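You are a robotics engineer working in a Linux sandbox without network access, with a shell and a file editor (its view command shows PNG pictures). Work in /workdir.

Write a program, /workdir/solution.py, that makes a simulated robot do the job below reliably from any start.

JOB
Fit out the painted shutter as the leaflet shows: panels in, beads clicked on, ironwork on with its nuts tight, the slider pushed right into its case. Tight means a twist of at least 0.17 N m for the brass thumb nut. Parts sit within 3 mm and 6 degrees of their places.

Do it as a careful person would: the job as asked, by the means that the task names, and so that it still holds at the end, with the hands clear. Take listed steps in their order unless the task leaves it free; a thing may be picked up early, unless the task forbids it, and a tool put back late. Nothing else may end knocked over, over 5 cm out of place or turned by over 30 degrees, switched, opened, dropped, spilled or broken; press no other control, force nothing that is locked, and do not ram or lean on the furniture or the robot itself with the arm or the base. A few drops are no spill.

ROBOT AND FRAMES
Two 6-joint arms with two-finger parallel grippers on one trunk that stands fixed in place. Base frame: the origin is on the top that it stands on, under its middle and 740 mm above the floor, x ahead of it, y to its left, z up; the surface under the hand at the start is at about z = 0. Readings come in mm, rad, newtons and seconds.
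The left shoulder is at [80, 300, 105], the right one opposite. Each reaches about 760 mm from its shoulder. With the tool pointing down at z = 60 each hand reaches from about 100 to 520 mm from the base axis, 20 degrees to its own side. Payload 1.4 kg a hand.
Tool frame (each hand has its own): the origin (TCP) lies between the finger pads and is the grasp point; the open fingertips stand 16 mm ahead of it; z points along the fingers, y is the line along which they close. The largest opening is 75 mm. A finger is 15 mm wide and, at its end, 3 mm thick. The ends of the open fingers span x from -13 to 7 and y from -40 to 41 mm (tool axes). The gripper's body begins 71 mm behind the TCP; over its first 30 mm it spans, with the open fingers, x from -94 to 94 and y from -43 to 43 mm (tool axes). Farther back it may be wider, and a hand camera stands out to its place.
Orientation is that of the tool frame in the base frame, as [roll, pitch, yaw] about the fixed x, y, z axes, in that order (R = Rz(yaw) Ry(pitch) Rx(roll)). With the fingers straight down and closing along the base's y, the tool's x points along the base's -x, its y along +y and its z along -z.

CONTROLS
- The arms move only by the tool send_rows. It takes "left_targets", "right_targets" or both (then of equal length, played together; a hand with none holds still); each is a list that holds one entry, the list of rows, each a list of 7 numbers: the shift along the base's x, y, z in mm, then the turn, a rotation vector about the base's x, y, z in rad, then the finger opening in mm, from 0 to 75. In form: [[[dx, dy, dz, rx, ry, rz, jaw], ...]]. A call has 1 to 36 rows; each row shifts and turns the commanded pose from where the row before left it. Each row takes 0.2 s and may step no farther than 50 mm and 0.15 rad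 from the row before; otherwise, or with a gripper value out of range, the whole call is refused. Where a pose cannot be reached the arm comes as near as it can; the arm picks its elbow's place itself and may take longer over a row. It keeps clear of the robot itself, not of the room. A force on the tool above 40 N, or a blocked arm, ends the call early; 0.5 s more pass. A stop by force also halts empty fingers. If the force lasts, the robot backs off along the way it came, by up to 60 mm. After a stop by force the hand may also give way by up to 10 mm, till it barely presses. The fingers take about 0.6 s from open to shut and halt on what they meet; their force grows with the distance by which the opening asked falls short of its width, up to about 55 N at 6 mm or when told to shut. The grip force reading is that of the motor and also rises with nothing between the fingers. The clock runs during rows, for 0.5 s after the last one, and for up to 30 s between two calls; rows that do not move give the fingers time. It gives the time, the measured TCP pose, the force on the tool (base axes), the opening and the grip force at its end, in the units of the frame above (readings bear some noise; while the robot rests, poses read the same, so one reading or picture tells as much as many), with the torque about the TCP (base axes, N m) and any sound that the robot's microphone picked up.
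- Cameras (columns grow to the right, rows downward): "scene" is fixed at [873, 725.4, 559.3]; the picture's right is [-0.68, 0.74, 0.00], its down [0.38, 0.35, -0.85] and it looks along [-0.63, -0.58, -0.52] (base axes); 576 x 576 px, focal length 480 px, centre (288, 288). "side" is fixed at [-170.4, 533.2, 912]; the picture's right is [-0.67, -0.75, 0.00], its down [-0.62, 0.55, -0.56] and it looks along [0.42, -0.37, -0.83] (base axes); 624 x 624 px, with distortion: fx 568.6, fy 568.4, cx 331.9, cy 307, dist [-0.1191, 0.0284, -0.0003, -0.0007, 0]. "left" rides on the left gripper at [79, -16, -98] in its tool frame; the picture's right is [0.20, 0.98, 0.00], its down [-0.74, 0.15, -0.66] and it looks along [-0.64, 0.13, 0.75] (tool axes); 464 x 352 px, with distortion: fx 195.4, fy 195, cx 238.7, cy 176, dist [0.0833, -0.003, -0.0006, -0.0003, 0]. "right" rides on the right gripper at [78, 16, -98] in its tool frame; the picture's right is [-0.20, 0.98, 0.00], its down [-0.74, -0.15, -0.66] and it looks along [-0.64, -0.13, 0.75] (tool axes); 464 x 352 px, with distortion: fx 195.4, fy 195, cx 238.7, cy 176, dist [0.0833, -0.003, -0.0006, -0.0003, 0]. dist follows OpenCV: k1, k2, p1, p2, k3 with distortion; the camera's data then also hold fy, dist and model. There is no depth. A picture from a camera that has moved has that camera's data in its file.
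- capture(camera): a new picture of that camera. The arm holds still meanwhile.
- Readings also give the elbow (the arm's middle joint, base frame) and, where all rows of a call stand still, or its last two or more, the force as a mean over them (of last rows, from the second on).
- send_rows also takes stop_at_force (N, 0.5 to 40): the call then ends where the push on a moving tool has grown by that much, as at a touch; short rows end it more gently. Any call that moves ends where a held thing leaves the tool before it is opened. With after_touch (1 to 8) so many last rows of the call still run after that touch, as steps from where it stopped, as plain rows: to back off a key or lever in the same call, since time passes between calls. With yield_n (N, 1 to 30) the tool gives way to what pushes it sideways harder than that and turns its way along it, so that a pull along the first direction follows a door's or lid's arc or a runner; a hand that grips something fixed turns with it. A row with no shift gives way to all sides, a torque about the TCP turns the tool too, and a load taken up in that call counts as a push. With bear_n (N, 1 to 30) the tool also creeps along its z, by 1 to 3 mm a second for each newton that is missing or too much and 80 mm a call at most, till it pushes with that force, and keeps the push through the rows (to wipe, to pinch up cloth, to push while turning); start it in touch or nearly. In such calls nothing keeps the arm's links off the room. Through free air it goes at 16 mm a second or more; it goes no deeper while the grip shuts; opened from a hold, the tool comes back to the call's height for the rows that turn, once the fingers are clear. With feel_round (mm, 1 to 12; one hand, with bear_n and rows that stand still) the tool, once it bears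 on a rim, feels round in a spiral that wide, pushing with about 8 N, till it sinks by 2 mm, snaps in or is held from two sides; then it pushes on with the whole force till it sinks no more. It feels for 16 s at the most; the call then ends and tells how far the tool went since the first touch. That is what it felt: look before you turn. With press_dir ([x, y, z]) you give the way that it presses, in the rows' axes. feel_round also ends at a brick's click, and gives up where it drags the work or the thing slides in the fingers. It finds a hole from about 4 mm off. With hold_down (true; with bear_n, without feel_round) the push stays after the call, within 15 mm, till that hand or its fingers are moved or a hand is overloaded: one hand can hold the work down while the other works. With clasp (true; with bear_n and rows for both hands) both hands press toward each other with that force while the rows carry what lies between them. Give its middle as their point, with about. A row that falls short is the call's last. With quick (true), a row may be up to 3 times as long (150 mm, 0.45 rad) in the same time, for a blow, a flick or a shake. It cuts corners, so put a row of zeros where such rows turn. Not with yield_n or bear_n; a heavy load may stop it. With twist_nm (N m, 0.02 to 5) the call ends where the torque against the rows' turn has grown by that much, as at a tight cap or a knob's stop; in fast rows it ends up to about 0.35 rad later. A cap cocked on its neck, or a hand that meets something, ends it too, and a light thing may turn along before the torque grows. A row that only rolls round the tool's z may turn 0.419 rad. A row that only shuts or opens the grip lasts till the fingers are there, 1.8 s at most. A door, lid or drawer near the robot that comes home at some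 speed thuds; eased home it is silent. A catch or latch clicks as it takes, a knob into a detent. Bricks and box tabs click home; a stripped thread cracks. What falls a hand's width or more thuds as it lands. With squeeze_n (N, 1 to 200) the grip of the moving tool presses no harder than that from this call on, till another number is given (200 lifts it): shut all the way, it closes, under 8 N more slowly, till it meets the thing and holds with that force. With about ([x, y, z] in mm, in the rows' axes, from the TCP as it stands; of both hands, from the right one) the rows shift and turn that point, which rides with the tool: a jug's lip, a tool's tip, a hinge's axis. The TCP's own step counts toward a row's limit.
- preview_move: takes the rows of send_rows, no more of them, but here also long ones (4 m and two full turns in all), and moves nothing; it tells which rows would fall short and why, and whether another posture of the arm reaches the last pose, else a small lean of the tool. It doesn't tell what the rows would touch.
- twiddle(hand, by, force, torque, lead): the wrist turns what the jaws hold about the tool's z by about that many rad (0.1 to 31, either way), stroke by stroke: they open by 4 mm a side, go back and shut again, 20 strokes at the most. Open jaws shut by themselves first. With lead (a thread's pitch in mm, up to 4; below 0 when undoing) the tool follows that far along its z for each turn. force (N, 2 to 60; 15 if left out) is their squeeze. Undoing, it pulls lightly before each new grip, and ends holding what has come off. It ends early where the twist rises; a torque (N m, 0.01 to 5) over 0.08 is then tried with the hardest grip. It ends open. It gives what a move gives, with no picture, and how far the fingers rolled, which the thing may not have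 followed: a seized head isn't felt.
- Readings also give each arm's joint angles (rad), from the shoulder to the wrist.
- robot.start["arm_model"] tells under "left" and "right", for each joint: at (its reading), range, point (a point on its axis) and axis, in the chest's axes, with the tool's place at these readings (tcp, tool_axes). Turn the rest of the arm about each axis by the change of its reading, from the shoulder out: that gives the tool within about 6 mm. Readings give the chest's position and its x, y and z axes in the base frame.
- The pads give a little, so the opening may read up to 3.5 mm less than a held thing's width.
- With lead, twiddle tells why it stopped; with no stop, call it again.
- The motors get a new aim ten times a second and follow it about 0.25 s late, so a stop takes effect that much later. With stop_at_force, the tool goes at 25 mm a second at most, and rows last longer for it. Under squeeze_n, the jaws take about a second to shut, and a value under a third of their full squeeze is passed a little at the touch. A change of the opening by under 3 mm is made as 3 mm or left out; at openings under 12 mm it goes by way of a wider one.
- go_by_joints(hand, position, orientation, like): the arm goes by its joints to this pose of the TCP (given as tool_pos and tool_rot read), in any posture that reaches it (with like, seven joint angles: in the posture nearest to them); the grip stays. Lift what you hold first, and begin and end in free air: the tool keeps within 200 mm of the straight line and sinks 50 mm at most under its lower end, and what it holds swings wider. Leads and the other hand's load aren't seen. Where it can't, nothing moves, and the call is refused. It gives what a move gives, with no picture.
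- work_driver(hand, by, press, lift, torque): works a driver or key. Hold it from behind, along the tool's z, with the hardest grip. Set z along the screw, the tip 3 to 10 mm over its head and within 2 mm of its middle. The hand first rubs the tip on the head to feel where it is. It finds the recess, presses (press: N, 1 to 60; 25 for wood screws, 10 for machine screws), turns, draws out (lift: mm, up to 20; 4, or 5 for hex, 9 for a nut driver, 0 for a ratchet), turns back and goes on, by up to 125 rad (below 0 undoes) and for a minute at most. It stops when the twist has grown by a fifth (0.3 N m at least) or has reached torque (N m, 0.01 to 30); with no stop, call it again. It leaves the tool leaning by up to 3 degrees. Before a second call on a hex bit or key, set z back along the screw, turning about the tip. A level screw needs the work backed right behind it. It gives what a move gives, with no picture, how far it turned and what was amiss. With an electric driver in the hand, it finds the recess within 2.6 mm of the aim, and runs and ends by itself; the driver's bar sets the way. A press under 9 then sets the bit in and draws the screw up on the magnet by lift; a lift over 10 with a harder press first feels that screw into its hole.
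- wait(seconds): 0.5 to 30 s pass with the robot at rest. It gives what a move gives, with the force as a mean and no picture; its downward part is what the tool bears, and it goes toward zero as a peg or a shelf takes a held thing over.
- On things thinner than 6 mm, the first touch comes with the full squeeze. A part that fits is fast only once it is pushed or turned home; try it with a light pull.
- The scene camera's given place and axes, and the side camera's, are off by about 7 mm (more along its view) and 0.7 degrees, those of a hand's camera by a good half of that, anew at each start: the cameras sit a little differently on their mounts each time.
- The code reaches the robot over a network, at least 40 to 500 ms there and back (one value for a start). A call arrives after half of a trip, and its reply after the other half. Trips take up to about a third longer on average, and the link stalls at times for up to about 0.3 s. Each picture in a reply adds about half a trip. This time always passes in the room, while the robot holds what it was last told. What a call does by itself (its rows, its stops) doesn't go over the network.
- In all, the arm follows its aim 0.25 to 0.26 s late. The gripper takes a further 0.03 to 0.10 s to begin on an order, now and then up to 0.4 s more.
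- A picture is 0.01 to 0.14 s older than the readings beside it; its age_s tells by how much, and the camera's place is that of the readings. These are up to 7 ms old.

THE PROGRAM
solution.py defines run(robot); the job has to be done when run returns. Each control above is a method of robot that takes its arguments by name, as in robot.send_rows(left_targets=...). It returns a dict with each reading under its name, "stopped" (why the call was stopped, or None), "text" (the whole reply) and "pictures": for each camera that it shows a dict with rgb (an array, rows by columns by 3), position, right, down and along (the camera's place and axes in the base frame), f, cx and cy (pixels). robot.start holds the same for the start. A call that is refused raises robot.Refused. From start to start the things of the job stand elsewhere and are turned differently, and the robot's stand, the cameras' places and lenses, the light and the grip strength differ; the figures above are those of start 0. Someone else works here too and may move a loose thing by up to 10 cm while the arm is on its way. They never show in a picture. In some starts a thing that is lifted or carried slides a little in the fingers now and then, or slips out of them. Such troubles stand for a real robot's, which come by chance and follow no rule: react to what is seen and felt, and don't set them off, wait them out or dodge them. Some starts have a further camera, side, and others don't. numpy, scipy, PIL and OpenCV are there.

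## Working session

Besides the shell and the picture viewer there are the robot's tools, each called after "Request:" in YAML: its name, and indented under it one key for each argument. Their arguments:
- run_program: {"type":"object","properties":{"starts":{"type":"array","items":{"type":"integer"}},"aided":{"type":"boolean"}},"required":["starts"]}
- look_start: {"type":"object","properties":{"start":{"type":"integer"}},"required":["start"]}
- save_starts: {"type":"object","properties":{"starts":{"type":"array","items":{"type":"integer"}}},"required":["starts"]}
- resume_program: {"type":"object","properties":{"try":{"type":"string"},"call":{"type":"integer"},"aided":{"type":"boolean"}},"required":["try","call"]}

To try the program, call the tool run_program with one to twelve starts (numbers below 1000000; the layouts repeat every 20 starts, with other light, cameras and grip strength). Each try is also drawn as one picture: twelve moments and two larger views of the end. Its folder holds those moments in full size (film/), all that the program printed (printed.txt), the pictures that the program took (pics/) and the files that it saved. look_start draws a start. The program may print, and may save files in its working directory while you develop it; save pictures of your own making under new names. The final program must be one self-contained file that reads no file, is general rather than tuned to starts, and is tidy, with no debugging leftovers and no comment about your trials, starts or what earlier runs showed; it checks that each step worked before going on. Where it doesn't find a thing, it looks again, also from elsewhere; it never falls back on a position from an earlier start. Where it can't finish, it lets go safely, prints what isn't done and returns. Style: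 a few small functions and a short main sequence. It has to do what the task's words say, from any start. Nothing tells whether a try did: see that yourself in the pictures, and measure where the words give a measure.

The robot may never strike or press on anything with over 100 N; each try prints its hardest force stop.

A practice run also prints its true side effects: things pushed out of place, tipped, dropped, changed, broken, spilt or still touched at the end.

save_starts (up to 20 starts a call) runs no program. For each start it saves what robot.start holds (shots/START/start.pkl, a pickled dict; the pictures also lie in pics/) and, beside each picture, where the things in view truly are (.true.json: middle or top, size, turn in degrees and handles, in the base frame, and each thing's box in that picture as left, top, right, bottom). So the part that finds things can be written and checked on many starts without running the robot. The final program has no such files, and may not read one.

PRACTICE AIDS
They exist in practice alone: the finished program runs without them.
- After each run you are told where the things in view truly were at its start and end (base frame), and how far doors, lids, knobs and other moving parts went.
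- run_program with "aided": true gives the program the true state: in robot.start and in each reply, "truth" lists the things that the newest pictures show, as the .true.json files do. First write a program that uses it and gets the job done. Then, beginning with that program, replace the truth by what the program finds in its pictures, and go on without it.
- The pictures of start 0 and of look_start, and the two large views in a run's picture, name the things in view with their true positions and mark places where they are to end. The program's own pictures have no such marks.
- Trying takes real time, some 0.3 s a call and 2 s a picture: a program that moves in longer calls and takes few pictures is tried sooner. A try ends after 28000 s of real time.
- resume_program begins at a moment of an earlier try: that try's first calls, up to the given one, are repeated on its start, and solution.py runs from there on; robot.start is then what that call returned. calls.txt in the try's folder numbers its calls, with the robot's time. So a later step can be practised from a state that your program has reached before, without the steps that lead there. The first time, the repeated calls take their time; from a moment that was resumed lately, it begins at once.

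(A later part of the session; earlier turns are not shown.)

```bash
cd /workdir && cat src/c_arm.py src/d_plan.py
```

```text
# ---------------------------------------------------------------- arms

DOWN = np.diag([-1., 1, -1, 1])                        # the tool with its fingers straight down
FLANGE = shift(-44, 0, -166.25) @ DOWN                 # the tool as seen from the wrist
LOW = np.array([-2.4, -1.5, -1.0, -3.05, -1.5, -2.04])
HIGH = np.array([2.4, 2.0, 1.45, -.05, 1.5, 2.04])
# The left hand's finger outlines as its camera sees them, each from its root outside over the tip to the inside.
FINGERS = np.array([[[5.3, -25.7, -59.5], [5.4, -25.6, -54.7], [5.3, -8.1, -12.7], [4.9, -3.5, 14.1],
                     [4.6, -.8, 16.3], [-11.4, -.4, 9.3], [-50.5, -2.8, -35.5]],
                    [[3.3, 24.5, -65.6], [5.0, 22.6, -49.4], [5.3, 6.9, -12.4], [5.1, 2.0, 15.3],
                     [3.9, 0, 16.0], [-6.6, -1.5, 12.4], [-49.4, 1.7, -32.4]]])
# Errors of an arm: its foot, joint zeros, sag, the tool's seat, and what holds near the last look alone.
ERRORS = np.r_[spread((25, 25, 5), (1, 1, 3)), np.radians([2.5] * 4 + [4] + [.8] * 5), spread(1, .3), spread(.8, .2)]
LOCAL = slice(22, 28)


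def forward(a):
    """The tool's pose, from the arm's foot, at joint angles a."""
    return (turn(2, a[0]) @ shift(20, 0, 105) @ turn(1, a[1]) @ shift(0, 0, 264) @ turn(1, a[2]) @ shift(245, 0, 60)
            @ turn(1, a[3]) @ shift(0, 0, -74) @ turn(0, a[4]) @ turn(2, a[5]) @ FLANGE)


def inverse(tool):
    """Joint angles for tool poses given from the arm's foot; out of reach the elbow is past its limit."""
    x, y, up, _ = np.moveaxis(tool @ inv(FLANGE), (-2, -1), (0, 1))
    swing, forearm = np.arctan2(y[3], x[3]), np.hypot(245, 60)
    out, aside = np.cos(swing) * x + np.sin(swing) * y, np.cos(swing) * y - np.sin(swing) * x
    pitch = np.arctan2(out[2], up[2])
    r, z = out[3] - 20 + 74 * np.sin(pitch), up[3] - 105 + 74 * np.cos(pitch)
    bend = np.arccos(np.clip((r * r + z * z - 264 ** 2 - forearm ** 2) / (2 * 264 * forearm), -1, 1))
    shoulder = np.arctan2(r, z) - np.arctan2(forearm * np.sin(bend), 264 + forearm * np.cos(bend))
    elbow = bend - np.arctan2(245, 60)
    return np.stack([swing, shoulder, elbow, pitch - shoulder - elbow, -np.arcsin(np.clip(aside[2], -1, 1)),
                     np.arctan2(aside[0], aside[1])], -1)


def slack(a):
    """How far, in rad, joint angles are from their nearest limit."""
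    return np.minimum(a - LOW, HIGH - a).min(-1)


def joint_path(corners, step=.12):
    """Joint angles in even steps from the first corner through the others."""
    path = []
    for a, b in zip(corners, corners[1:]):
        count = int(max(np.abs(b - a).max() / step, norm(forward(a)[:3, 3] - forward(b)[:3, 3]) / (290 * step))) + 1
        path += [a + (b - a) * (k + 1) / count for k in range(count)]
    return path


def between(A, B, t):
    T = shift(*(A[:3, 3] + t * (B[:3, 3] - A[:3, 3])))
    T[:3, :3] = A[:3, :3] @ from_vector(t * to_vector(inv(A) @ B))[:3, :3]
    return T


class Arm:
    """One arm with its hand camera. Its methods take and give true poses, in shutter axes."""

    def __init__(self, robot, name):
        self.robot, self.name, self.side = robot, name, 1 if name == "left" else -1
        self.foot = shift(60, 300 * self.side, 0)           # in the robot's axes
        self.stand = self.foot                              # in shutter axes, once the shutter is found
        self.errors, self.doubt = np.zeros(len(ERRORS)), np.diag(ERRORS ** 2)
        self.reply, self.jaw, self.heard = robot.start, 75., ""
        self.held = self.grasp = None                       # the part in the hand, and the way it was taken
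        self.looked_from = self.reading()
        self.mount = self.given_mount = inv(self.foot @ self.reading()) @ View(robot.start["pictures"][name]).pose

    def read(self, what):
        return self.reply[f"{self.name}_{what}"]

    def reading(self):
        T = shift(*self.read("tool_pos"))
        T[:3, :3] = Rotation.from_euler("xyz", self.read("tool_rot")).as_matrix()
        return inv(self.foot) @ T

    def true(self, reading, errors=None):
        """Where the tool is when it reads so."""
        e, a = self.errors if errors is None else errors, inverse(reading)
        upper, fore, hand = np.sin(a[1]), np.cos(a[1] + a[2]), np.sin(a[1:4].sum())
        sag = [0, e[11] * upper + e[12] * fore, e[13] * fore, e[14] * hand, e[15] * np.sin(a[4]), 0]
        bent = forward(a + np.r_[0, e[6:11]] + sag) @ inv(forward(a)) @ reading
        return self.stand @ from_vector(e[:6]) @ bent @ from_vector(e[16:22] + e[LOCAL])

    def tool(self):
        return self.true(self.reading())

    def aim(self, goal):
        """The reading at which the tool is at the goal."""
        reading = inv(self.stand @ from_vector(self.errors[:6])) @ goal
        for _ in range(3):
            reading = reading @ inv(self.true(reading)) @ goal
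        return reading

    def call(self, control, **arguments):
        try:
            self.reply = getattr(self.robot, control)(**arguments)
        except self.robot.Refused as refusal:
            raise Trouble(f"a move was refused: {refusal}")
        self.heard += str(self.reply.get("heard", ""))
        if self.held and self.read("gripper_width") < self.grasp.width - 6:
            self.held = None
            raise Trouble("it slipped out of the fingers")
        return self.reply

    def play(self, readings, jaw=None, rest=0, **options):
        """Moves on through these readings, filling in rows where they lie far apart. Returns why it stopped early."""
        self.jaw = self.jaw if jaw is None else float(min(jaw, 75))
        poses = [self.reading()]
        for goal in readings:
            step, start = to_vector(inv(poses[-1]) @ goal), poses[-1]
            count = int(max(norm(step[:3]) / 40, norm(step[3:]) / (.4 if options.get("quick") else .14))) + 1
            poses += [between(start, goal, (k + 1) / count) for k in range(count)]
        poses += poses[-1:] * rest
        rows = [[*map(float, B[:3, 3] - A[:3, 3]), *map(float, to_vector(B @ inv(A))[3:].round(9)), self.jaw]
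                for A, B in zip(poses, poses[1:])]
        for first in range(0, len(rows), 36):
            if self.call("send_rows", **{self.name + "_targets": [rows[first:first + 36]]}, **options)["stopped"]:
                break
        return self.reply["stopped"]

    def angles(self, goals):
        """Roughly, the joint readings at which the tool is at the goals."""
        return inverse(inv(self.stand @ from_vector(self.errors[:6])) @ goals) - np.r_[0, self.errors[6:11]]

    def leaned(self, goal):
        """The goal, leaned outward as little as brings it within reach."""
        x, y = goal[:2, 3] - self.stand[:2, 3]
        pivot = spot(*goal[:3, 3], np.degrees(np.arctan2(y, x)))
        choices = np.array([pivot @ turn(1, -lean) @ inv(pivot) @ goal for lean in np.arange(0, .9, .02)])
        return choices[slack(self.angles(choices)).clip(max=.03).argmax()]

    def move(self, goal, **options):
        return self.play([self.aim(goal)], **options)

    def grip(self, opening):
        self.play([], opening, rest=1)
        return self.read("gripper_width")

    def press(self, way, newtons, **options):
        """Bears on something in a direction."""
        way = unit((self.aim(shift(*10 * way) @ self.tool()) - self.reading())[:3, 3])
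        self.play([], rest=6, bear_n=newtons, press_dir=way.tolist(), **options)

    def settle(self, goal, within=.7, tries=5):
        """Creeps up to a goal in free air, against the joints' friction."""
        for _ in range(tries):
            if apart(self.tool(), goal) < within or self.move(goal, rest=1):
                break

    def fingers(self, width):
        return (FINGERS + np.array([[[0, -width / 2, 0]], [[0, width / 2, 0]]])) * (1, self.side, 1)

    def capture(self):
        """A picture that knows the arm's reading and the hand's opening."""
        view = View(self.robot.capture(camera=self.name)["pictures"][self.name])
        view.reading, view.width = inv(self.foot) @ view.pose @ inv(self.given_mount), self.read("gripper_width")
        return view

    def mask_hand(self, view):
        hand = np.zeros(view.free.shape, np.uint8)
        for u in view.pixels(carry(inv(self.mount), self.fingers(view.width))):
            cv2.fillPoly(hand, [np.rint(np.vstack([u, (u[-1, 0], 400), (u[0, 0], 400)])).astype(np.int32)], 1)
        hand[int(u[-1, 1]) - 15:] = 1
        view.free &= cv2.dilate(hand, np.ones((7, 7))) == 0

    def calibrate_mount(self, views):
        """Finds the camera's true place on the hand from the open fingers' outlines."""
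        ends = self.fingers(75)
        edge = np.repeat(range(6), (6, 25, 14, 1, 4, 25))
        t = np.concatenate([(np.arange(n) + .5) / n for n in np.bincount(edge)])[:, None]
        points = (ends[:, edge] * (1 - t) + ends[:, edge + 1] * t).reshape(-1, 3)
        tangents = ((ends[:, edge + 1] - ends[:, edge]) * np.array([-1, 1])[:, None, None] * self.side).reshape(-1, 3)
        sides, prior = np.tile((ANY, BLACK), (len(points), 1)), np.diag(spread((3, 3, 6), .4) ** -2)

        def seen(d):
            back = inv(self.given_mount @ from_vector(d))
            return carry(back, points), *views[0].normals(carry(back, points), tangents @ back[:3, :3].T)

        def contrast(d):
            there, normal, _ = seen(d)
            pixels = views[0].pixels(there) + np.array([-3, 3])[:, None, None] * normal
            return sum(-np.diff(tint(view.colours(pixels))[..., 0], axis=0).clip(-.2, 0).mean() for view in views)

        d = max((np.r_[xyz, 0, 0, 0.] for xyz in box(range(-9, 10, 3), range(-9, 10, 3), range(-20, 21, 4))), key=contrast)
        for reach in (8, 6, 4, 3, 2, 2):
            there, normal, moves = seen(d)
            jacobian, H, g = -np.c_[moves, np.cross(there, moves)], prior.copy(), -prior @ d
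            for view in views:
                offset, merit = find_edges(view, view.pixels(there), normal, sides, reach)
                weight = 4 / len(views) * merit / (1 + (4 * offset / reach) ** 2)
                H += jacobian.T @ (jacobian * weight[:, None])
                g += jacobian.T @ (weight * offset)
            d = d + np.linalg.solve(H, g)
        self.mount = self.given_mount @ from_vector(d)

    def expect(self, view):
        """Sets the view's pose by the arm's model; what was local to the last look fades with distance."""
        keep = .9 * np.exp(-norm(to_vector(inv(self.looked_from) @ view.reading) * (1, 1, 1, 200, 200, 200)) / 60)
        self.errors[LOCAL] *= keep
        self.doubt[LOCAL] *= keep
        self.doubt[:, LOCAL] *= keep
        self.doubt[LOCAL, LOCAL] += np.diag(ERRORS[LOCAL] ** 2) * (1 - keep ** 2)
        self.looked_from = view.reading
        view.pose = self.true(view.reading) @ self.mount

    def learn(self, view, parts, guess=None, **fit):
        """Fits a view and folds the camera pose that it shows into the arm's errors, as a Kalman filter."""
        expected = self.true(view.reading) @ self.mount
        jacobian = np.array([to_vector(inv(expected) @ self.true(view.reading, self.errors + d) @ self.mount)
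                             for d in np.eye(len(ERRORS)) * 1e-5]).T / 1e-5
        before = jacobian @ self.doubt @ jacobian.T
        view.pose = expected if guess is None else guess
        after, agreement = fit_view(view, before, parts, **fit)
        gain, errors = self.doubt @ jacobian.T @ inv(before), self.errors
        for _ in range(3):
            miss = to_vector(inv(self.true(view.reading) @ self.mount) @ view.pose)
            self.errors = errors + gain @ (miss + jacobian @ (self.errors - errors))
        self.doubt = self.doubt - gain @ (before - after) @ gain.T
        return agreement


# ---------------------------------------------------------------- planning

# The leaflet on its stand behind the board, and the wall at the bench's end.
ROOM = Shape([(np.vstack([box((240, 440), (-245, 245), [0]), box([340], (-245, 245), [290])]), ANY),
              (box((-900, 900), (-900, -765), (0, 900)), ANY)])
# The arms' feet and the camera mast, in the robot's axes.
TRUNK = Shape([(rod((60, y, 0), (60, y, 170), 48), ANY) for y in (300, -300)]
              + [(box((25, 97), (y - 102, y + 102), (0, 8)), ANY) for y in (300, -300)]
              + [(rod((0, 0, 0), (0, 0, 55), 55), ANY), (rod((0, 0, 0), (0, 0, 600), 25), ANY)])


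RELAY = 2.5      # the cost of setting a part down on its way
SLIDE = 112      # how far outside its place the slider starts


class Grip:
    """A way to hold a part: the fingertips' place, the turn and tilt of the tool there, and the width held."""

    def __init__(self, point, degrees, tilt, width, cost, face):
        self.pose = face @ spot(*point, degrees) @ turn(1, -np.radians(tilt)) @ DOWN @ shift(0, 0, -9)
        self.width, self.tilt, self.cost = width, tilt, cost + (tilt / 30) ** 2
        self.opening = width + 12


def grips(point, turns, width, cost=0., tilts=range(-20, 41, 5), face=np.eye(4)):
    return [Grip(point, degrees, tilt, width, cost, face) for degrees in turns for tilt in tilts]


# A bead that lies on its side or its back is taken by the very fingertips, to be toppled.
BEAD_GRIPS = grips((0, 0, 10.5), (0, 180), 18) + [
    grip for roll, z, width in ((90, 16.4, 14), (-90, 16.4, 14), (180, 14.6, 18))
    for grip in grips((0, 0, z), (0, 180), width, tilts=range(-20, 21, 10), face=rolled("short bead", roll))]

GRIPS = {"panel": grips((0, 0, 20), (0, 180), 40) + grips((0, 0, 20), (90, 270), 60, .3),
         "long bead": BEAD_GRIPS,
         "short bead": BEAD_GRIPS,
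         "hinge": grips((0, 29.6, 12), (0, 180), 15) + grips((0, 29.6, 11), (90, 270), 52, .3),
         "case": grips((5, 0, 14), (0, 180), 17),
         "handle": grips((0, 0, 33), (0, 180), 10) + [g for x in (28, -28) for g in grips((x, 0, 30), (0, 180), 10, 1)],
         "nut": grips((0, 0, 15), range(0, 360, 20), 24, tilts=(0, 10, 20, 30)),
         "slider": grips((-41.5, 0, 28), range(0, 360, 30), 15.5, tilts=(0, 10, 20, 30))}


def hand_points(opening):
    """Points (x, y, z, radius) that cover the fingers, the hand, its camera and the wrist, in tool axes."""
    levels = ((13, -6, 3), (7, -12, 4.5), (0, -20, 6), (-12, -31, 8), (-30, -48, 15), (-52, -55, 25))
    points = [(x, s * (opening / 2 + t), z, 0) for z, back, thick in levels for x in np.linspace(5, back, 3)
              for t in (0, thick) for s in (1, -1)]
    points += [(x, y, -81, 10) for x in (-84, -56, -28, 0) for y in (-45, 0, 45)]
    return np.array(points + [(79, 16, -98, 20), (79, -16, -98, 20), (-44, 0, -130, 45)])


def clearance(arm, tool, opening, parts, load=None):
    """Least distance of the hand, the wrist and a part in the hand from all else."""
    hand = hand_points(opening)
    wrist = tool @ inv(FLANGE) @ turn(2, -arm.angles(tool)[5])
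    points = np.vstack([carry(tool, hand[:, :3]), carry(wrist, [(55, 0, 0), (0, 0, 74)])])
    radii = np.r_[hand[:, 3], 50, 50]
    if load:
        points = np.vstack([points, carry(tool @ load.pose, load.shape.skin)])
        radii = np.r_[radii, np.zeros(len(load.shape.skin))]
    things = [(SHUTTER, np.eye(4)), (ROOM, np.eye(4)), (TRUNK, arm.stand @ inv(arm.foot))]
    things += [(p.shape, p.pose) for p in parts if norm(p.pose[:3, 3] - tool[:3, 3]) < p.shape.radius + 130]
    return min((shape.distance(carry(inv(pose), points)) - radii).min() for shape, pose in things)


def reach_cost(arm, tools):
    """0 where tool poses, and those a little above them, are well within reach; more toward its limits."""
    spare = np.minimum(slack(arm.angles(tools)), slack(arm.angles(shift(0, 0, 20) @ tools)))
    return np.where(spare > .015, 2 * ramp(spare, .15, .015) ** 2, np.inf)


def room_cost(arm, tool, grip, parts):
    gap = clearance(arm, shift(0, 0, 6) @ tool, grip.opening, parts)
    return 4 * ramp(gap, 6, 0) + 20 * ramp(gap, 0, -10)


def cheapest(choices, extra):
    """The least (cost, choice) of such pairs after a dearer reckoning adds extra(*choice) to each."""
    best = np.inf, None
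    for cost, choice in sorted(choices, key=lambda pair: pair[0]):
        if cost >= best[0]:
            break
        best = min(best, (cost + extra(*choice), choice), key=lambda pair: pair[0])
    return best


def variants(kind, pose):
    """The poses in which a part looks the same as in this one."""
    turns = range(0, 360, 20) if kind == "nut" else (0, 180) if kind in TWO_WAY else [0]
    return [pose @ spot(0, 0, 0, degrees) for degrees in turns]


def stroke(arm, place, parts):
    """The longest run of tool poses, turning clockwise, along which a hand can turn a nut on its stud."""
    radial = np.degrees(np.arctan2(*(place - arm.stand)[1::-1, 3]))
    runs = [[]]
    for degrees in range(140, -141, -7):
        upright = spot(*place[:3, 3], radial + degrees) @ shift(0, 0, 3) @ GRIPS["nut"][0].pose
        tool = arm.leaned(upright)
        if apart(tool, upright) < 3.5 and slack(arm.angles(tool)) > .02 and clearance(arm, tool, 34, parts) > 1:
            runs[-1].append(tool)
        else:
            runs.append([])
    return max(runs, key=len)


def transfer(arms, kind, source, place, parts, final=True):
    """The cheapest way (cost, (arm, grip, pose)) for one hand to bring a part from a pose to a place."""
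    ways = [g for g in GRIPS[kind] if (source @ g.pose)[2, 2] < -.65 and not (final and kind == "nut" and g.tilt)]
    poses, choices = np.array([g.pose for g in ways]).reshape(-1, 4, 4), []
    for arm in arms if ways else []:
        take = reach_cost(arm, source @ poses) + [g.cost for g in ways]
        run = stroke(arm, place, parts) if final and kind == "nut" and take.min() < np.inf else []
        for pose in variants(kind, place) if take.min() < np.inf else []:
            cost = take + reach_cost(arm, pose @ poses)
            if final and kind == "slider":
                cost += reach_cost(arm, pose @ shift(SLIDE, 0, 0) @ poses)
            if final and kind == "nut":    # it goes on early in a stroke, and the longer that is the better
                step = (pose @ poses)[:, :3, 1] @ np.array([t[:3, 1] for t in run]).reshape(-1, 3).T
                cost += np.where(step > .997, 14 / (len(run) - np.arange(len(run))), np.inf).min(1, initial=np.inf)
            choices += [(c, (arm, g, pose)) for c, g in zip(cost, ways) if c < np.inf and (pose @ g.pose)[2, 2] < -.3]
    return cheapest(choices, lambda arm, g, pose: sum(room_cost(arm, p @ g.pose, g, parts) for p in (source, pose)))


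def free_spots(arm, kind, parts):
    """Level places, clear of all else, where a part can be set down between two grips."""
    shape = SHAPES[kind]
    sole = shape.skin[shape.skin[:, 2] < 2] * (1.1, 1.1, 0)
    things = [(p.shape, p.pose) for p in parts] + [(TRUNK, arm.stand @ inv(arm.foot))]
    turns = [0] if kind == "nut" else range(0, 180 if kind in TWO_WAY else 360, 45)
    for x, y, degrees in itertools.product((-205, -180, -90, 0, 90, 180), range(-400, 401, 40), turns):
        pose = spot(x, y, ground(np.array([[x, y, 0.]]))[0], degrees)
        above = carry(pose, np.vstack([sole * k + (0, 0, 3) for k in (1, .66, .33)]))
        if (SHUTTER.distance(above - (0, 0, 4)).max() < 0 and SHUTTER.distance(above).min() > 2.5
                and all(thing.distance(carry(inv(there), above)).min() > 14 for thing, there in things)):
            yield pose


def leanings(part):
    """How a part is to be set down: upright, or so that it topples a quarter turn toward upright."""
    roll = 90 * round(np.arctan2(part.pose[2, 1], part.pose[2, 2]) / (np.pi / 2))
    if not roll:
        return [np.eye(4)]
    poses = [rolled(part.kind, r) for r in ((117, -117) if abs(roll) == 180 else [roll * .37])]
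    return [shift(0, 0, -carry(pose, part.shape.corners)[:, 2].min()) @ pose for pose in poses]


def plan(arms, part, place, parts):
    """The next move (cost, (arm, grip, pose)) for a part: to its place, or first to a spot on the way there."""
    others = [p for p in parts if p is not part]
    best = transfer(arms, part.kind, part.pose, place, others)
    if best[0] > RELAY:
        for pose, lean in itertools.product(free_spots(arms[0], part.kind, others), leanings(part)):
            cost, move = transfer(arms, part.kind, part.pose, pose @ lean, others, final=False)
            cost += RELAY + norm(pose[:2, 3] - place[:2, 3]) / 1000
            if cost < best[0]:
                best = min(best, (cost + transfer(arms, part.kind, pose, place, others)[0], move), key=lambda p: p[0])
    return best
```

```bash
cd /workdir && cat src/e_job.py src/dev.py
```

```text
# ---------------------------------------------------------------- the job

UP, OUTSIDE = np.array([0., 0, 1]), np.array([0., -1, 0])
# For each kind: the side it comes from, how far from its place it first meets something, and how far when it is in.
ENTRIES = {"panel": (UP, 11, 3.3), "long bead": (UP, 5, 2.8), "short bead": (UP, 13.5, 2.8), "hinge": (UP, 13.5, 2.8),
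           "case": (UP, 13.5, 2.8), "handle": (UP, 13.5, 2.8), "nut": (UP, 10.5, 7), "slider": (OUTSIDE, 102, 2.8)}
# Views for the left hand, mirrored for the right: toward which point, at what radius and height, how tilted.
STATIONS = [((70, 420), 330, 200, 15), ((120, 200), 330, 200, 15), ((40, 0), 300, 190, 12),
            ((-70, 0), 230, 160, 3), ((-40, 260), 200, 150, 0), ((-110, 450), 200, 150, 0)]
TUCKED = inverse(shift(270, 0, 200) @ turn(1, -.26) @ DOWN)


def overlap(a, b):
    return any(p.shape.distance(carry(inv(p.pose) @ q.pose, .7 * q.shape.skin + .3 * q.shape.middle)).min() < 0
               for p, q in ((a, b), (b, a)))


def track(view, arm, parts):
    """Finds the held part in the hand: near where it was taken, unless it has clearly slid."""
    def fitted(pose, doubt, reaches):
        part = Part(arm.held.kind, pose)
        fit_view(view, None, parts, part, doubt, arm.mount, reaches)
        return part

    best = fitted(arm.held.taken, spread((1.2, .3, .4), (.7, 1.2, .7)), (5, 3, 2, 2))
    slid = max((fitted(shift(x, 0, z) @ turn(1, a) @ arm.held.taken, spread((4, .3, 3), (.7, 6, .7)), (10, 7, 5, 3, 2, 2))
                for x, z, a in ((0, 0, 0), (0, 5, 0), (8, 0, 0), (-8, 0, 0), (0, 2, .2), (0, 2, -.2))), key=lambda p: p.score)
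    say("    track %.2f" % best.score, mm(best.pose @ inv(arm.held.taken)), "%.2f" % slid.score, mm(slid.pose @ inv(arm.held.taken)))
    if slid.score > best.score + .15:
        best, arm.held.taken = slid, slid.pose
    arm.held.pose, arm.held.score = best.pose, best.score


class Job:
    def __init__(self, robot):
        self.robot, self.parts = robot, []
        self.arms = [Arm(robot, "left"), Arm(robot, "right")]
        self.working = self.arms[1]

    def loose(self, kind):
        return [p for p in self.parts if p.kind == kind and not p.fitted]

    def missing(self, kind):
        return sum(p.kind == kind for p in self.parts) < len(STEPS[kind])

    # ------------------------------------------------------------ getting about

    def swing(self, arm, goal, jaw=None):
        """Goes to a pose by the joints, drawn in and up no more than it takes to keep clear of things."""
        ends = inverse(arm.reading()), inverse(arm.aim(goal))
        opening = max(arm.read("gripper_width"), jaw or 0)

        def gap(a):
            return clearance(arm, arm.true(forward(a)), opening, self.parts, arm.held)

        enough, ways = min(14, gap(ends[0]) - 1, gap(ends[1]) - 1), []
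        for tuck in (0, .1, .2, .35, .6, 1):
            corners = [ends[0], *(a + tuck * (TUCKED - a) * (0, 1, 1, 1, 1, 0) for a in ends), ends[1]]
            ways.append((min(map(gap, joint_path(corners, .07))), corners))
            if ways[-1][0] >= enough:
                break
        stopped = arm.play(map(forward, joint_path(max(ways, key=lambda way: way[0])[1])), jaw)
        if stopped:
            raise Trouble(stopped)
        arm.settle(goal, 4, 2)

    def park(self, arm):
        self.swing(arm, arm.stand @ spot(0, 0, 0, 35 * arm.side) @ shift(210, 0, 150) @ turn(1, -.1) @ DOWN)

    def travel(self, arm, goal, jaw=None):
        if self.working is not arm:
            self.park(self.working)
        self.working = arm
        self.swing(arm, arm.leaned(goal), jaw)

    def rise(self, arm, height):
        arm.settle(arm.leaned(shift(0, 0, height) @ arm.tool()), 4, 3)

    # ------------------------------------------------------------ looking

    def look(self, arm, part=None, doubt=None):
        """Takes a picture, and refines the arm's model and the held or given part by it."""
        view = arm.capture()
        arm.mask_hand(view)
        arm.expect(view)
        hiding = [Part(arm.held.kind, arm.tool() @ arm.held.pose)] if arm.held else []
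        arm.learn(view, self.parts + hiding, part=part, part_doubt=doubt, reaches=(8, 5, 3, 2, 2))
        if arm.held:
            track(view, arm, self.parts)
            note_held(view, arm, self.parts)
        return view

    def scan(self, view, kinds):
        """Takes the loose parts in view into the list; of those that overlap or are too many, the better seen stay."""
        kept = [p for p in self.parts if p.fitted]
        found = [p for kind in kinds for p in detect(view, kind, view.pose[:2, 3] + 180 * view.pose[:2, 2], 270, kept)
                 if p.whole and p.score > .52]
        for part in sorted(found + [p for p in self.parts if not p.fitted], key=lambda p: -p.score - p.shape.radius / 400):
            if sum(p.kind == part.kind for p in kept) < len(STEPS[part.kind]) and not any(overlap(part, p) for p in kept):
                kept.append(part)
        self.parts = kept

    def stations(self, arm, roll=0):
        """Tool poses from which this hand sees its side of the bench."""
        for (x, y), radius, height, tilt in STATIONS:
            x, y, _ = carry(inv(arm.stand), (x, y * arm.side, 0))
            yield arm, arm.stand @ turn(2, np.arctan2(y, x)) @ spot(radius, 0, height, roll) @ turn(1, -np.radians(tilt)) @ DOWN

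    def views_of(self, point):
        """Tool poses from which the nearer hand sees all around a point."""
        arm = min(self.arms, key=lambda a: norm(a.stand[:2, 3] - point[:2]))
        x, y, _ = carry(inv(arm.stand), point)
        for roll, out in ((0, 0), (75, 0), (-75, 0), (0, -90), (0, 70)):
            radius = np.clip(np.hypot(x, y) + out, 190, 400)
            yield arm, arm.stand @ turn(2, np.arctan2(y, x)) @ spot(radius, 0, 135, roll) @ DOWN

    def search(self, kind, views):
        for arm, pose in views:
            if self.missing(kind):
                self.travel(arm, pose, 75)
                self.scan(self.look(arm), [kind])
                say("  search", self.robot.n, kind, [(p.pose[:3, 3], round(p.score, 2)) for p in self.loose(kind)])

    def survey(self):
        """Finds the shutter, calibrates each arm on it and lists the loose parts."""
        pictures = self.robot.start["pictures"]
        _, shutter = shutter_match([View(pictures[c]) for c in ("scene", "side") if c in pictures], (350, 0), 600, range(-12, 13, 3))
        for arm in self.arms:
            arm.stand = inv(shutter) @ arm.foot
        for arm in self.arms:
            views = []
            for _, pose in self.stations(arm):
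                self.travel(arm, pose, 75)
                views.append(arm.capture())
            self.calibrate(arm, views)
            for view in views:
                self.scan(view, STEPS)

    def calibrate(self, arm, views):
        arm.calibrate_mount(views)
        for view in views:
            arm.mask_hand(view)
            arm.expect(view)
        _, pose = shutter_match(views[1:4], (0, 0), 330, range(-10, 11, 2))
        arm.stand = inv(pose) @ arm.stand
        for k in (2, 3, 1, 4, 0, 5):
            arm.expect(views[k])
            agreement = arm.learn(views[k], [], reaches=(14, 10, 7, 5, 3, 2, 2))
            say("%.2f" % agreement, end=" ")
        say(arm.errors[:3], np.degrees(arm.errors[3:11]))

    # ------------------------------------------------------------ handling

    def confirm(self, arm, part):
        """Looks at a loose part from near, and makes sure that it still lies as expected."""
        before = part.pose
        view = self.look(arm, part, lying_doubt(part))
        part.score *= inside_score(view, part)
        others = [p for p in self.parts if p is not part]
        near = [p for p in others if p.fitted or norm((p.pose - before)[:2, 3]) < 120]
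        rivals = [examine(view, part.kind, before, near)] + detect(view, part.kind, before[:2, 3], 200, [p for p in near if p.fitted])
        rival = max((p for p in rivals if not any(overlap(p, q) for q in others)), key=lambda p: p.score, default=part)
        say("  confirm %d %.2f" % (self.robot.n, part.score), mm(inv(before) @ part.pose), "%.2f" % rival.score, mm(inv(before) @ rival.pose))
        if rival.score > max(part.score + .08, .45):
            part.pose, part.score = rival.pose, rival.score
        elif part.score < .4:
            self.parts.remove(part)
            raise Trouble("it is not where it was")
        if min(apart(p, part.pose) for p in variants(part.kind, before)) > 15:
            raise Trouble("it lies otherwise than it seemed")
        part.pose = min(variants(part.kind, part.pose), key=lambda p: apart(p, before))

    def pick(self, arm, part, grip):
        self.travel(arm, shift(0, 0, 55) @ part.pose @ grip.pose, 75)
        self.confirm(arm, part)
        arm.move(arm.leaned(shift(0, 0, 22) @ part.pose @ grip.pose), jaw=grip.opening, rest=1)
        self.look(arm, part, lying_doubt(part))
        say("  near %.2f" % part.score, part.pose[:3, 3], end="")
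        if part.score < .3:
            raise Trouble("it is not where it was")
        goal = part.pose @ grip.pose
        arm.settle(goal @ shift(0, 0, -17), 1.2, 3)
        arm.settle(goal, 1.2, 3)
        say(" at grip", mm(inv(goal) @ arm.tool()), end="")
        width = arm.grip(0)
        say(" width", width, mm(inv(goal) @ arm.tool()))
        if abs(width - grip.width + 1) > 3:
            arm.grip(grip.opening)
            raise Trouble("the grip failed")
        self.parts.remove(part)
        part.pose = part.taken = from_vector(to_vector(inv(arm.tool()) @ goal) * (1, 0, 1, 0, 1, 0)) @ inv(grip.pose)
        arm.held, arm.grasp = part, grip
        self.rise(arm, 30)

    def release(self, arm):
        part, arm.held = arm.held, None
        part.pose = arm.tool() @ part.pose
        self.parts.append(part)
        arm.grip(arm.grasp.opening)
        arm.settle(arm.leaned(arm.tool() @ shift(0, 0, -20)), 4, 2)
        self.rise(arm, 30)
        arm.grip(75)
        return part

    def set_down(self, arm, pose):
        self.travel(arm, shift(0, 0, 30) @ pose @ inv(arm.held.pose))
        self.look(arm)
        arm.settle(shift(0, 0, 8) @ pose @ inv(arm.held.pose), 2, 2)
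        arm.move(shift(0, 0, -4) @ pose @ inv(arm.held.pose), stop_at_force=10)
        say("  set down", mm(inv(pose) @ arm.tool() @ arm.held.pose), brief(arm))
        part = self.release(arm)
        found = examine(self.look(arm), part.kind, part.pose, self.parts[:-1])
        say("  lies %d %.2f" % (self.robot.n, found.score), mm(inv(pose) @ found.pose))
        part.pose, part.score = found.pose, found.score

    def insert(self, arm, place):
        """Lines the held part up with its place and pushes it in, feeling for the way where it catches."""
        out, first, last = ENTRIES[arm.held.kind]

        def tool_at(distance):
            return shift(*distance * out) @ place @ inv(arm.held.pose)

        def is_in():
            say("  in?", self.robot.n, mm(inv(place) @ arm.tool() @ arm.held.pose), brief(arm))
            return (arm.tool() @ arm.held.pose - place)[:3, 3] @ out < last

        for distance, within in ((first + 12, 2), (first + 5, .8), (first + 2, .7)):
            self.look(arm)
            arm.settle(arm.leaned(tool_at(distance)), within, 4)
        say("  hover", self.robot.n, mm(inv(place) @ arm.tool() @ arm.held.pose))
        arm.heard = ""
        arm.move(tool_at(first - 2), stop_at_force=12)
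        for feel in (0, 3, 5):
            if feel:
                arm.press(-out, 12, feel_round=feel)
                if is_in():
                    return True
            arm.move(tool_at(-3), stop_at_force=14)
            arm.press(-out, 10)
            if is_in():
                return True
        return False

    def drive_home(self, arm):
        """Clicks a bead on or pushes the slider to its stop, and then eases the push."""
        kind = arm.held.kind
        for newtons in {"slider": [26]}.get(kind, (18, 26, 30) if "bead" in kind else []):
            if "snap" not in arm.heard:
                arm.press(-ENTRIES[kind][0], newtons)
                say("  pressed", newtons, (arm.tool() @ arm.held.pose)[:3, 3], brief(arm))
        arm.press(-ENTRIES[kind][0], 1)
        say("  eased", (arm.tool() @ arm.held.pose)[:3, 3], brief(arm))
        return "bead" not in kind or "snap" in arm.heard

    def tighten(self, arm, place):
        """Runs the nut down with quick, light strokes, and nips it up with a slow, firm one."""
        nut, arm.held = arm.held, None
        run, turned, down = stroke(arm, place, self.parts), 0., False
        start = int(np.argmin([apart(arm.tool(), tool) for tool in run]))
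        say("  stroke", len(run), start)
        while turned < 70:
            if down:
                stopped = arm.play([arm.reading()] + [arm.aim(between(a, b, t)) for a, b in zip(run[start:], run[start + 1:])
                                                      for t in (.5, 1)], 0, squeeze_n=40, twist_nm=.25)
            else:
                stopped = arm.play([arm.reading()] + [arm.aim(t) for t in run[start::3]], 0, squeeze_n=12, twist_nm=.12, quick=True)
            end = int(np.argmin([apart(arm.tool(), tool) for tool in run]))
            turned += max(end - start, 1) * np.radians(7)
            say("  turned %.1f" % turned, down, arm.read("moment"), mm(inv(run[end]) @ arm.tool()), brief(arm)[:90])
            if stopped and down:
                break
            down, start = bool(stopped) or turned > 46, 0
            arm.play([arm.reading()] + [arm.aim(t) for t in run[end::-3] + run[:1]], 36, quick=True)
        arm.play([], 36, rest=1, squeeze_n=200)
        arm.held = nut

    def check(self, arm, part, place):
        """Looks whether a part sits in its place; if not, it counts as loose again."""
        part.pose = place
        view = self.look(arm, part, spread((1, 1, .3), (.3, .3, 1)))
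        rival = examine(view, part.kind, place, self.parts[:-1])
        say("  result %d %.2f" % (self.robot.n, part.score), mm(inv(place) @ part.pose), "%.2f" % rival.score, mm(inv(place) @ rival.pose))
        if part.score < .3 or (rival.score > part.score + .2 and norm((rival.pose - place)[:3, 3]) > 3):
            part.pose = rival.pose
            raise Trouble("it does not sit in its place")
        part.fitted = True

    def put(self, arm, place):
        out, first, _ = ENTRIES[arm.held.kind]
        start = shift(*(first + 20) * out) @ place
        self.travel(arm, shift(*20 * (UP - out * out[2])) @ start @ inv(arm.held.pose))
        for _ in range(3):
            if self.insert(arm, place) and self.drive_home(arm):
                if arm.held.kind == "nut":
                    self.tighten(arm, place)
                return self.check(arm, self.release(arm), place)
            arm.settle(shift(*(first + 8) * out) @ place @ inv(arm.held.pose), 3, 2)
        raise Trouble("it does not go in")

    def recover(self, kind):
        """Frees the hand after a mishap, and looks around for a part that has gone astray."""
        arm = self.working
        self.rise(arm, 25)
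        if arm.held:
            here = arm.tool() @ arm.held.pose
            spots = [(norm((s - here)[:2, 3]) / 100 + float(reach_cost(arm, v @ inv(arm.held.pose))), (v,))
                     for s in free_spots(arm, kind, self.parts) for v in variants(kind, s)]
            _, choice = cheapest(spots, lambda pose: room_cost(arm, pose @ inv(arm.held.pose), arm.grasp, self.parts))
            self.set_down(arm, *choice)
        self.search(kind, self.views_of(arm.tool()[:3, 3]))

    def fit(self, kind, place):
        """Brings a part of this kind to its place, by way of other spots where one grip won't do."""
        mishap = None
        for _ in range(12):
            try:
                if mishap:
                    self.recover(kind)
                mishap = None
                if not self.loose(kind):
                    self.search(kind, [view for roll in (0, 60, -60) for arm in self.arms for view in self.stations(arm, roll)])
                if not self.loose(kind):
                    break
                part = min(self.loose(kind), key=lambda p: norm((p.pose - place)[:2, 3]))
                cost, move = plan(self.arms, part, place, self.parts)
                if move is None:
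                    raise Trouble("it is out of reach")
                arm, grip, pose = move
                say(kind, self.robot.n, arm.name, "tilt", grip.tilt, "cost %.1f" % cost, mm(part.pose), "->", pose[:3, 3])
                self.pick(arm, part, grip)
                if norm((pose - place)[:3, 3]) < 1:
                    return self.put(arm, pose)
                self.set_down(arm, pose)
            except Trouble as trouble:
                mishap = trouble
                say("  TROUBLE", self.robot.n, trouble, brief(self.working))
        raise Trouble(mishap or "it was not found")




# ======== DEV
import pickle, time, re, os, traceback
np.set_printoptions(precision=1,suppress=True,linewidth=200)
LOG=[];OUT=[]
def say(*a,end='\n'): OUT.append(' '.join(map(str,a))+end)
def mm(T): return '('+' '.join('%.1f'%v for v in to_vector(T)*(1,1,1,57.3,57.3,57.3))+')'
def brief(arm):
    t=[l for l in arm.reply['text'].split('\n') if not re.match(r'(left|right)[_ ](tool|force|moment|grip|joint|elbow|mean)|chest|time_s|truth',l)]
    t=re.sub(r'; the commanded pose[^/]*| \((left|right) hand\)|the (left|right) tool |stopped in ','',' / '.join(t)).replace('the force on the tool changed by as much as was asked','FORCE')
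    return 'F%s w%.1f %s'%(np.array(arm.read('force')),arm.read('gripper_width'),t[:200])
class Rec:
    def __init__(s,robot):
        s.r=robot; s.Refused=robot.Refused; s.start=robot.start; s.truth=robot.start.get('truth'); s.n=0
        LOG.append(('start',{},robot.start))
    def __getattr__(s,n):
        if n.startswith('__'): raise AttributeError(n)
        def f(**k):
            t=time.time();r=getattr(s.r,n)(**k); r['wall']=time.time()-t; LOG.append((n,k,r)); s.truth=r.get('truth',s.truth); s.n+=1
            return r
        return f
def snap(job):
    d=dict(parts=[(p.kind,p.pose,p.score,p.fitted) for p in job.parts],working=job.working and job.working.name,
      arms=[{k:v for k,v in vars(a).items() if k not in('robot','held','grasp')} for a in job.arms])
    for a in d['arms']: a['reply']={k:v for k,v in a['reply'].items() if k!='pictures'}
    return pickle.loads(pickle.dumps(d))
def restore(job,d):
    job.parts=[]
    for k,pose,sc,f in d['parts']:
        p=Part(k,pose,sc);p.fitted=f;job.parts.append(p)
    for a,v in zip(job.arms,d['arms']):
        vars(a).update(v)
        if a.name==d['working']:job.working=a
SNAPS={};LOOKS=[]
_learn=Arm.learn
def learn(arm,view,parts,**k):
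    p=k.get('part');before=p and p.pose.copy();pose0=view.pose.copy()
    a=_learn(arm,view,parts,**k)
    LOOKS.append(dict(n=view.n,arm=arm.name,pose=view.pose.copy(),pose0=pose0,mount=arm.mount,width=view.width,agreement=a,held='mount' in k,before=before,
        part=p and (p.kind,p.pose.copy(),p.score),parts=[(q.kind,q.pose.copy(),q.fitted) for q in parts if q is not p]))
    return a
Arm.learn=learn
def note_held(view,arm,parts):
    LOOKS[-1].update(held=True,part=(arm.held.kind,arm.held.pose.copy(),arm.held.score),before=arm.held.taken.copy(),parts=[(q.kind,q.pose.copy(),q.fitted) for q in parts])
TABLE={0: [873.0, 725.0, 559.0], 1: [1027.0, 992.0, 647.0], 2: [854.0, 797.0, 456.0], 3: [-318.0, 815.0, 563.0], 4: [-587.0, 935.0, 531.0], 5: [3.0, 67.0, 1156.0], 6: [961.0, 1674.0, 510.0], 7: [210.0, 1009.0, 592.0], 8: [-634.0, 1102.0, 386.0], 9: [-28.0, 1021.0, 346.0], 10: [-471.0, 1146.0, 544.0], 11: [-560.0, 1190.0, 486.0], 12: [-376.0, 1110.0, 614.0], 13: [933.0, 1055.0, 650.0], 14: [-586.0, 1020.0, 522.0], 15: [-360.0, 915.0, 499.0], 16: [7.0, -493.0, 1036.0], 17: [-269.0, 966.0, 570.0], 18: [217.0, 1426.0, 553.0], 19: [17.0, -571.0, 898.0]}
def which(R): return min(TABLE,key=lambda s:norm(np.subtract(R.start["pictures"]["scene"]["position"],TABLE[s])))
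_capture=Arm.capture
def capture(arm):
    v=_capture(arm);v.n=getattr(arm.robot,'n',0);return v
Arm.capture=capture
def run(robot):
    R=Rec(robot);t=time.process_time()
    try: main(R)
    except Exception: say(traceback.format_exc());print('CRASH')
    finally:
        say('calls',R.n,'cpu %.0f'%(time.process_time()-t),'wall %.0f'%sum(r.get('wall',0) for _,_,r in LOG),'sim',max(r.get('time_s',0) for _,_,r in LOG))
        pickle.dump(LOG,open('log.pkl','wb'));open('say.txt','w').write(''.join(OUT));pickle.dump(SNAPS,open('snaps.pkl','wb'));pickle.dump(LOOKS,open('looks.pkl','wb'))
```

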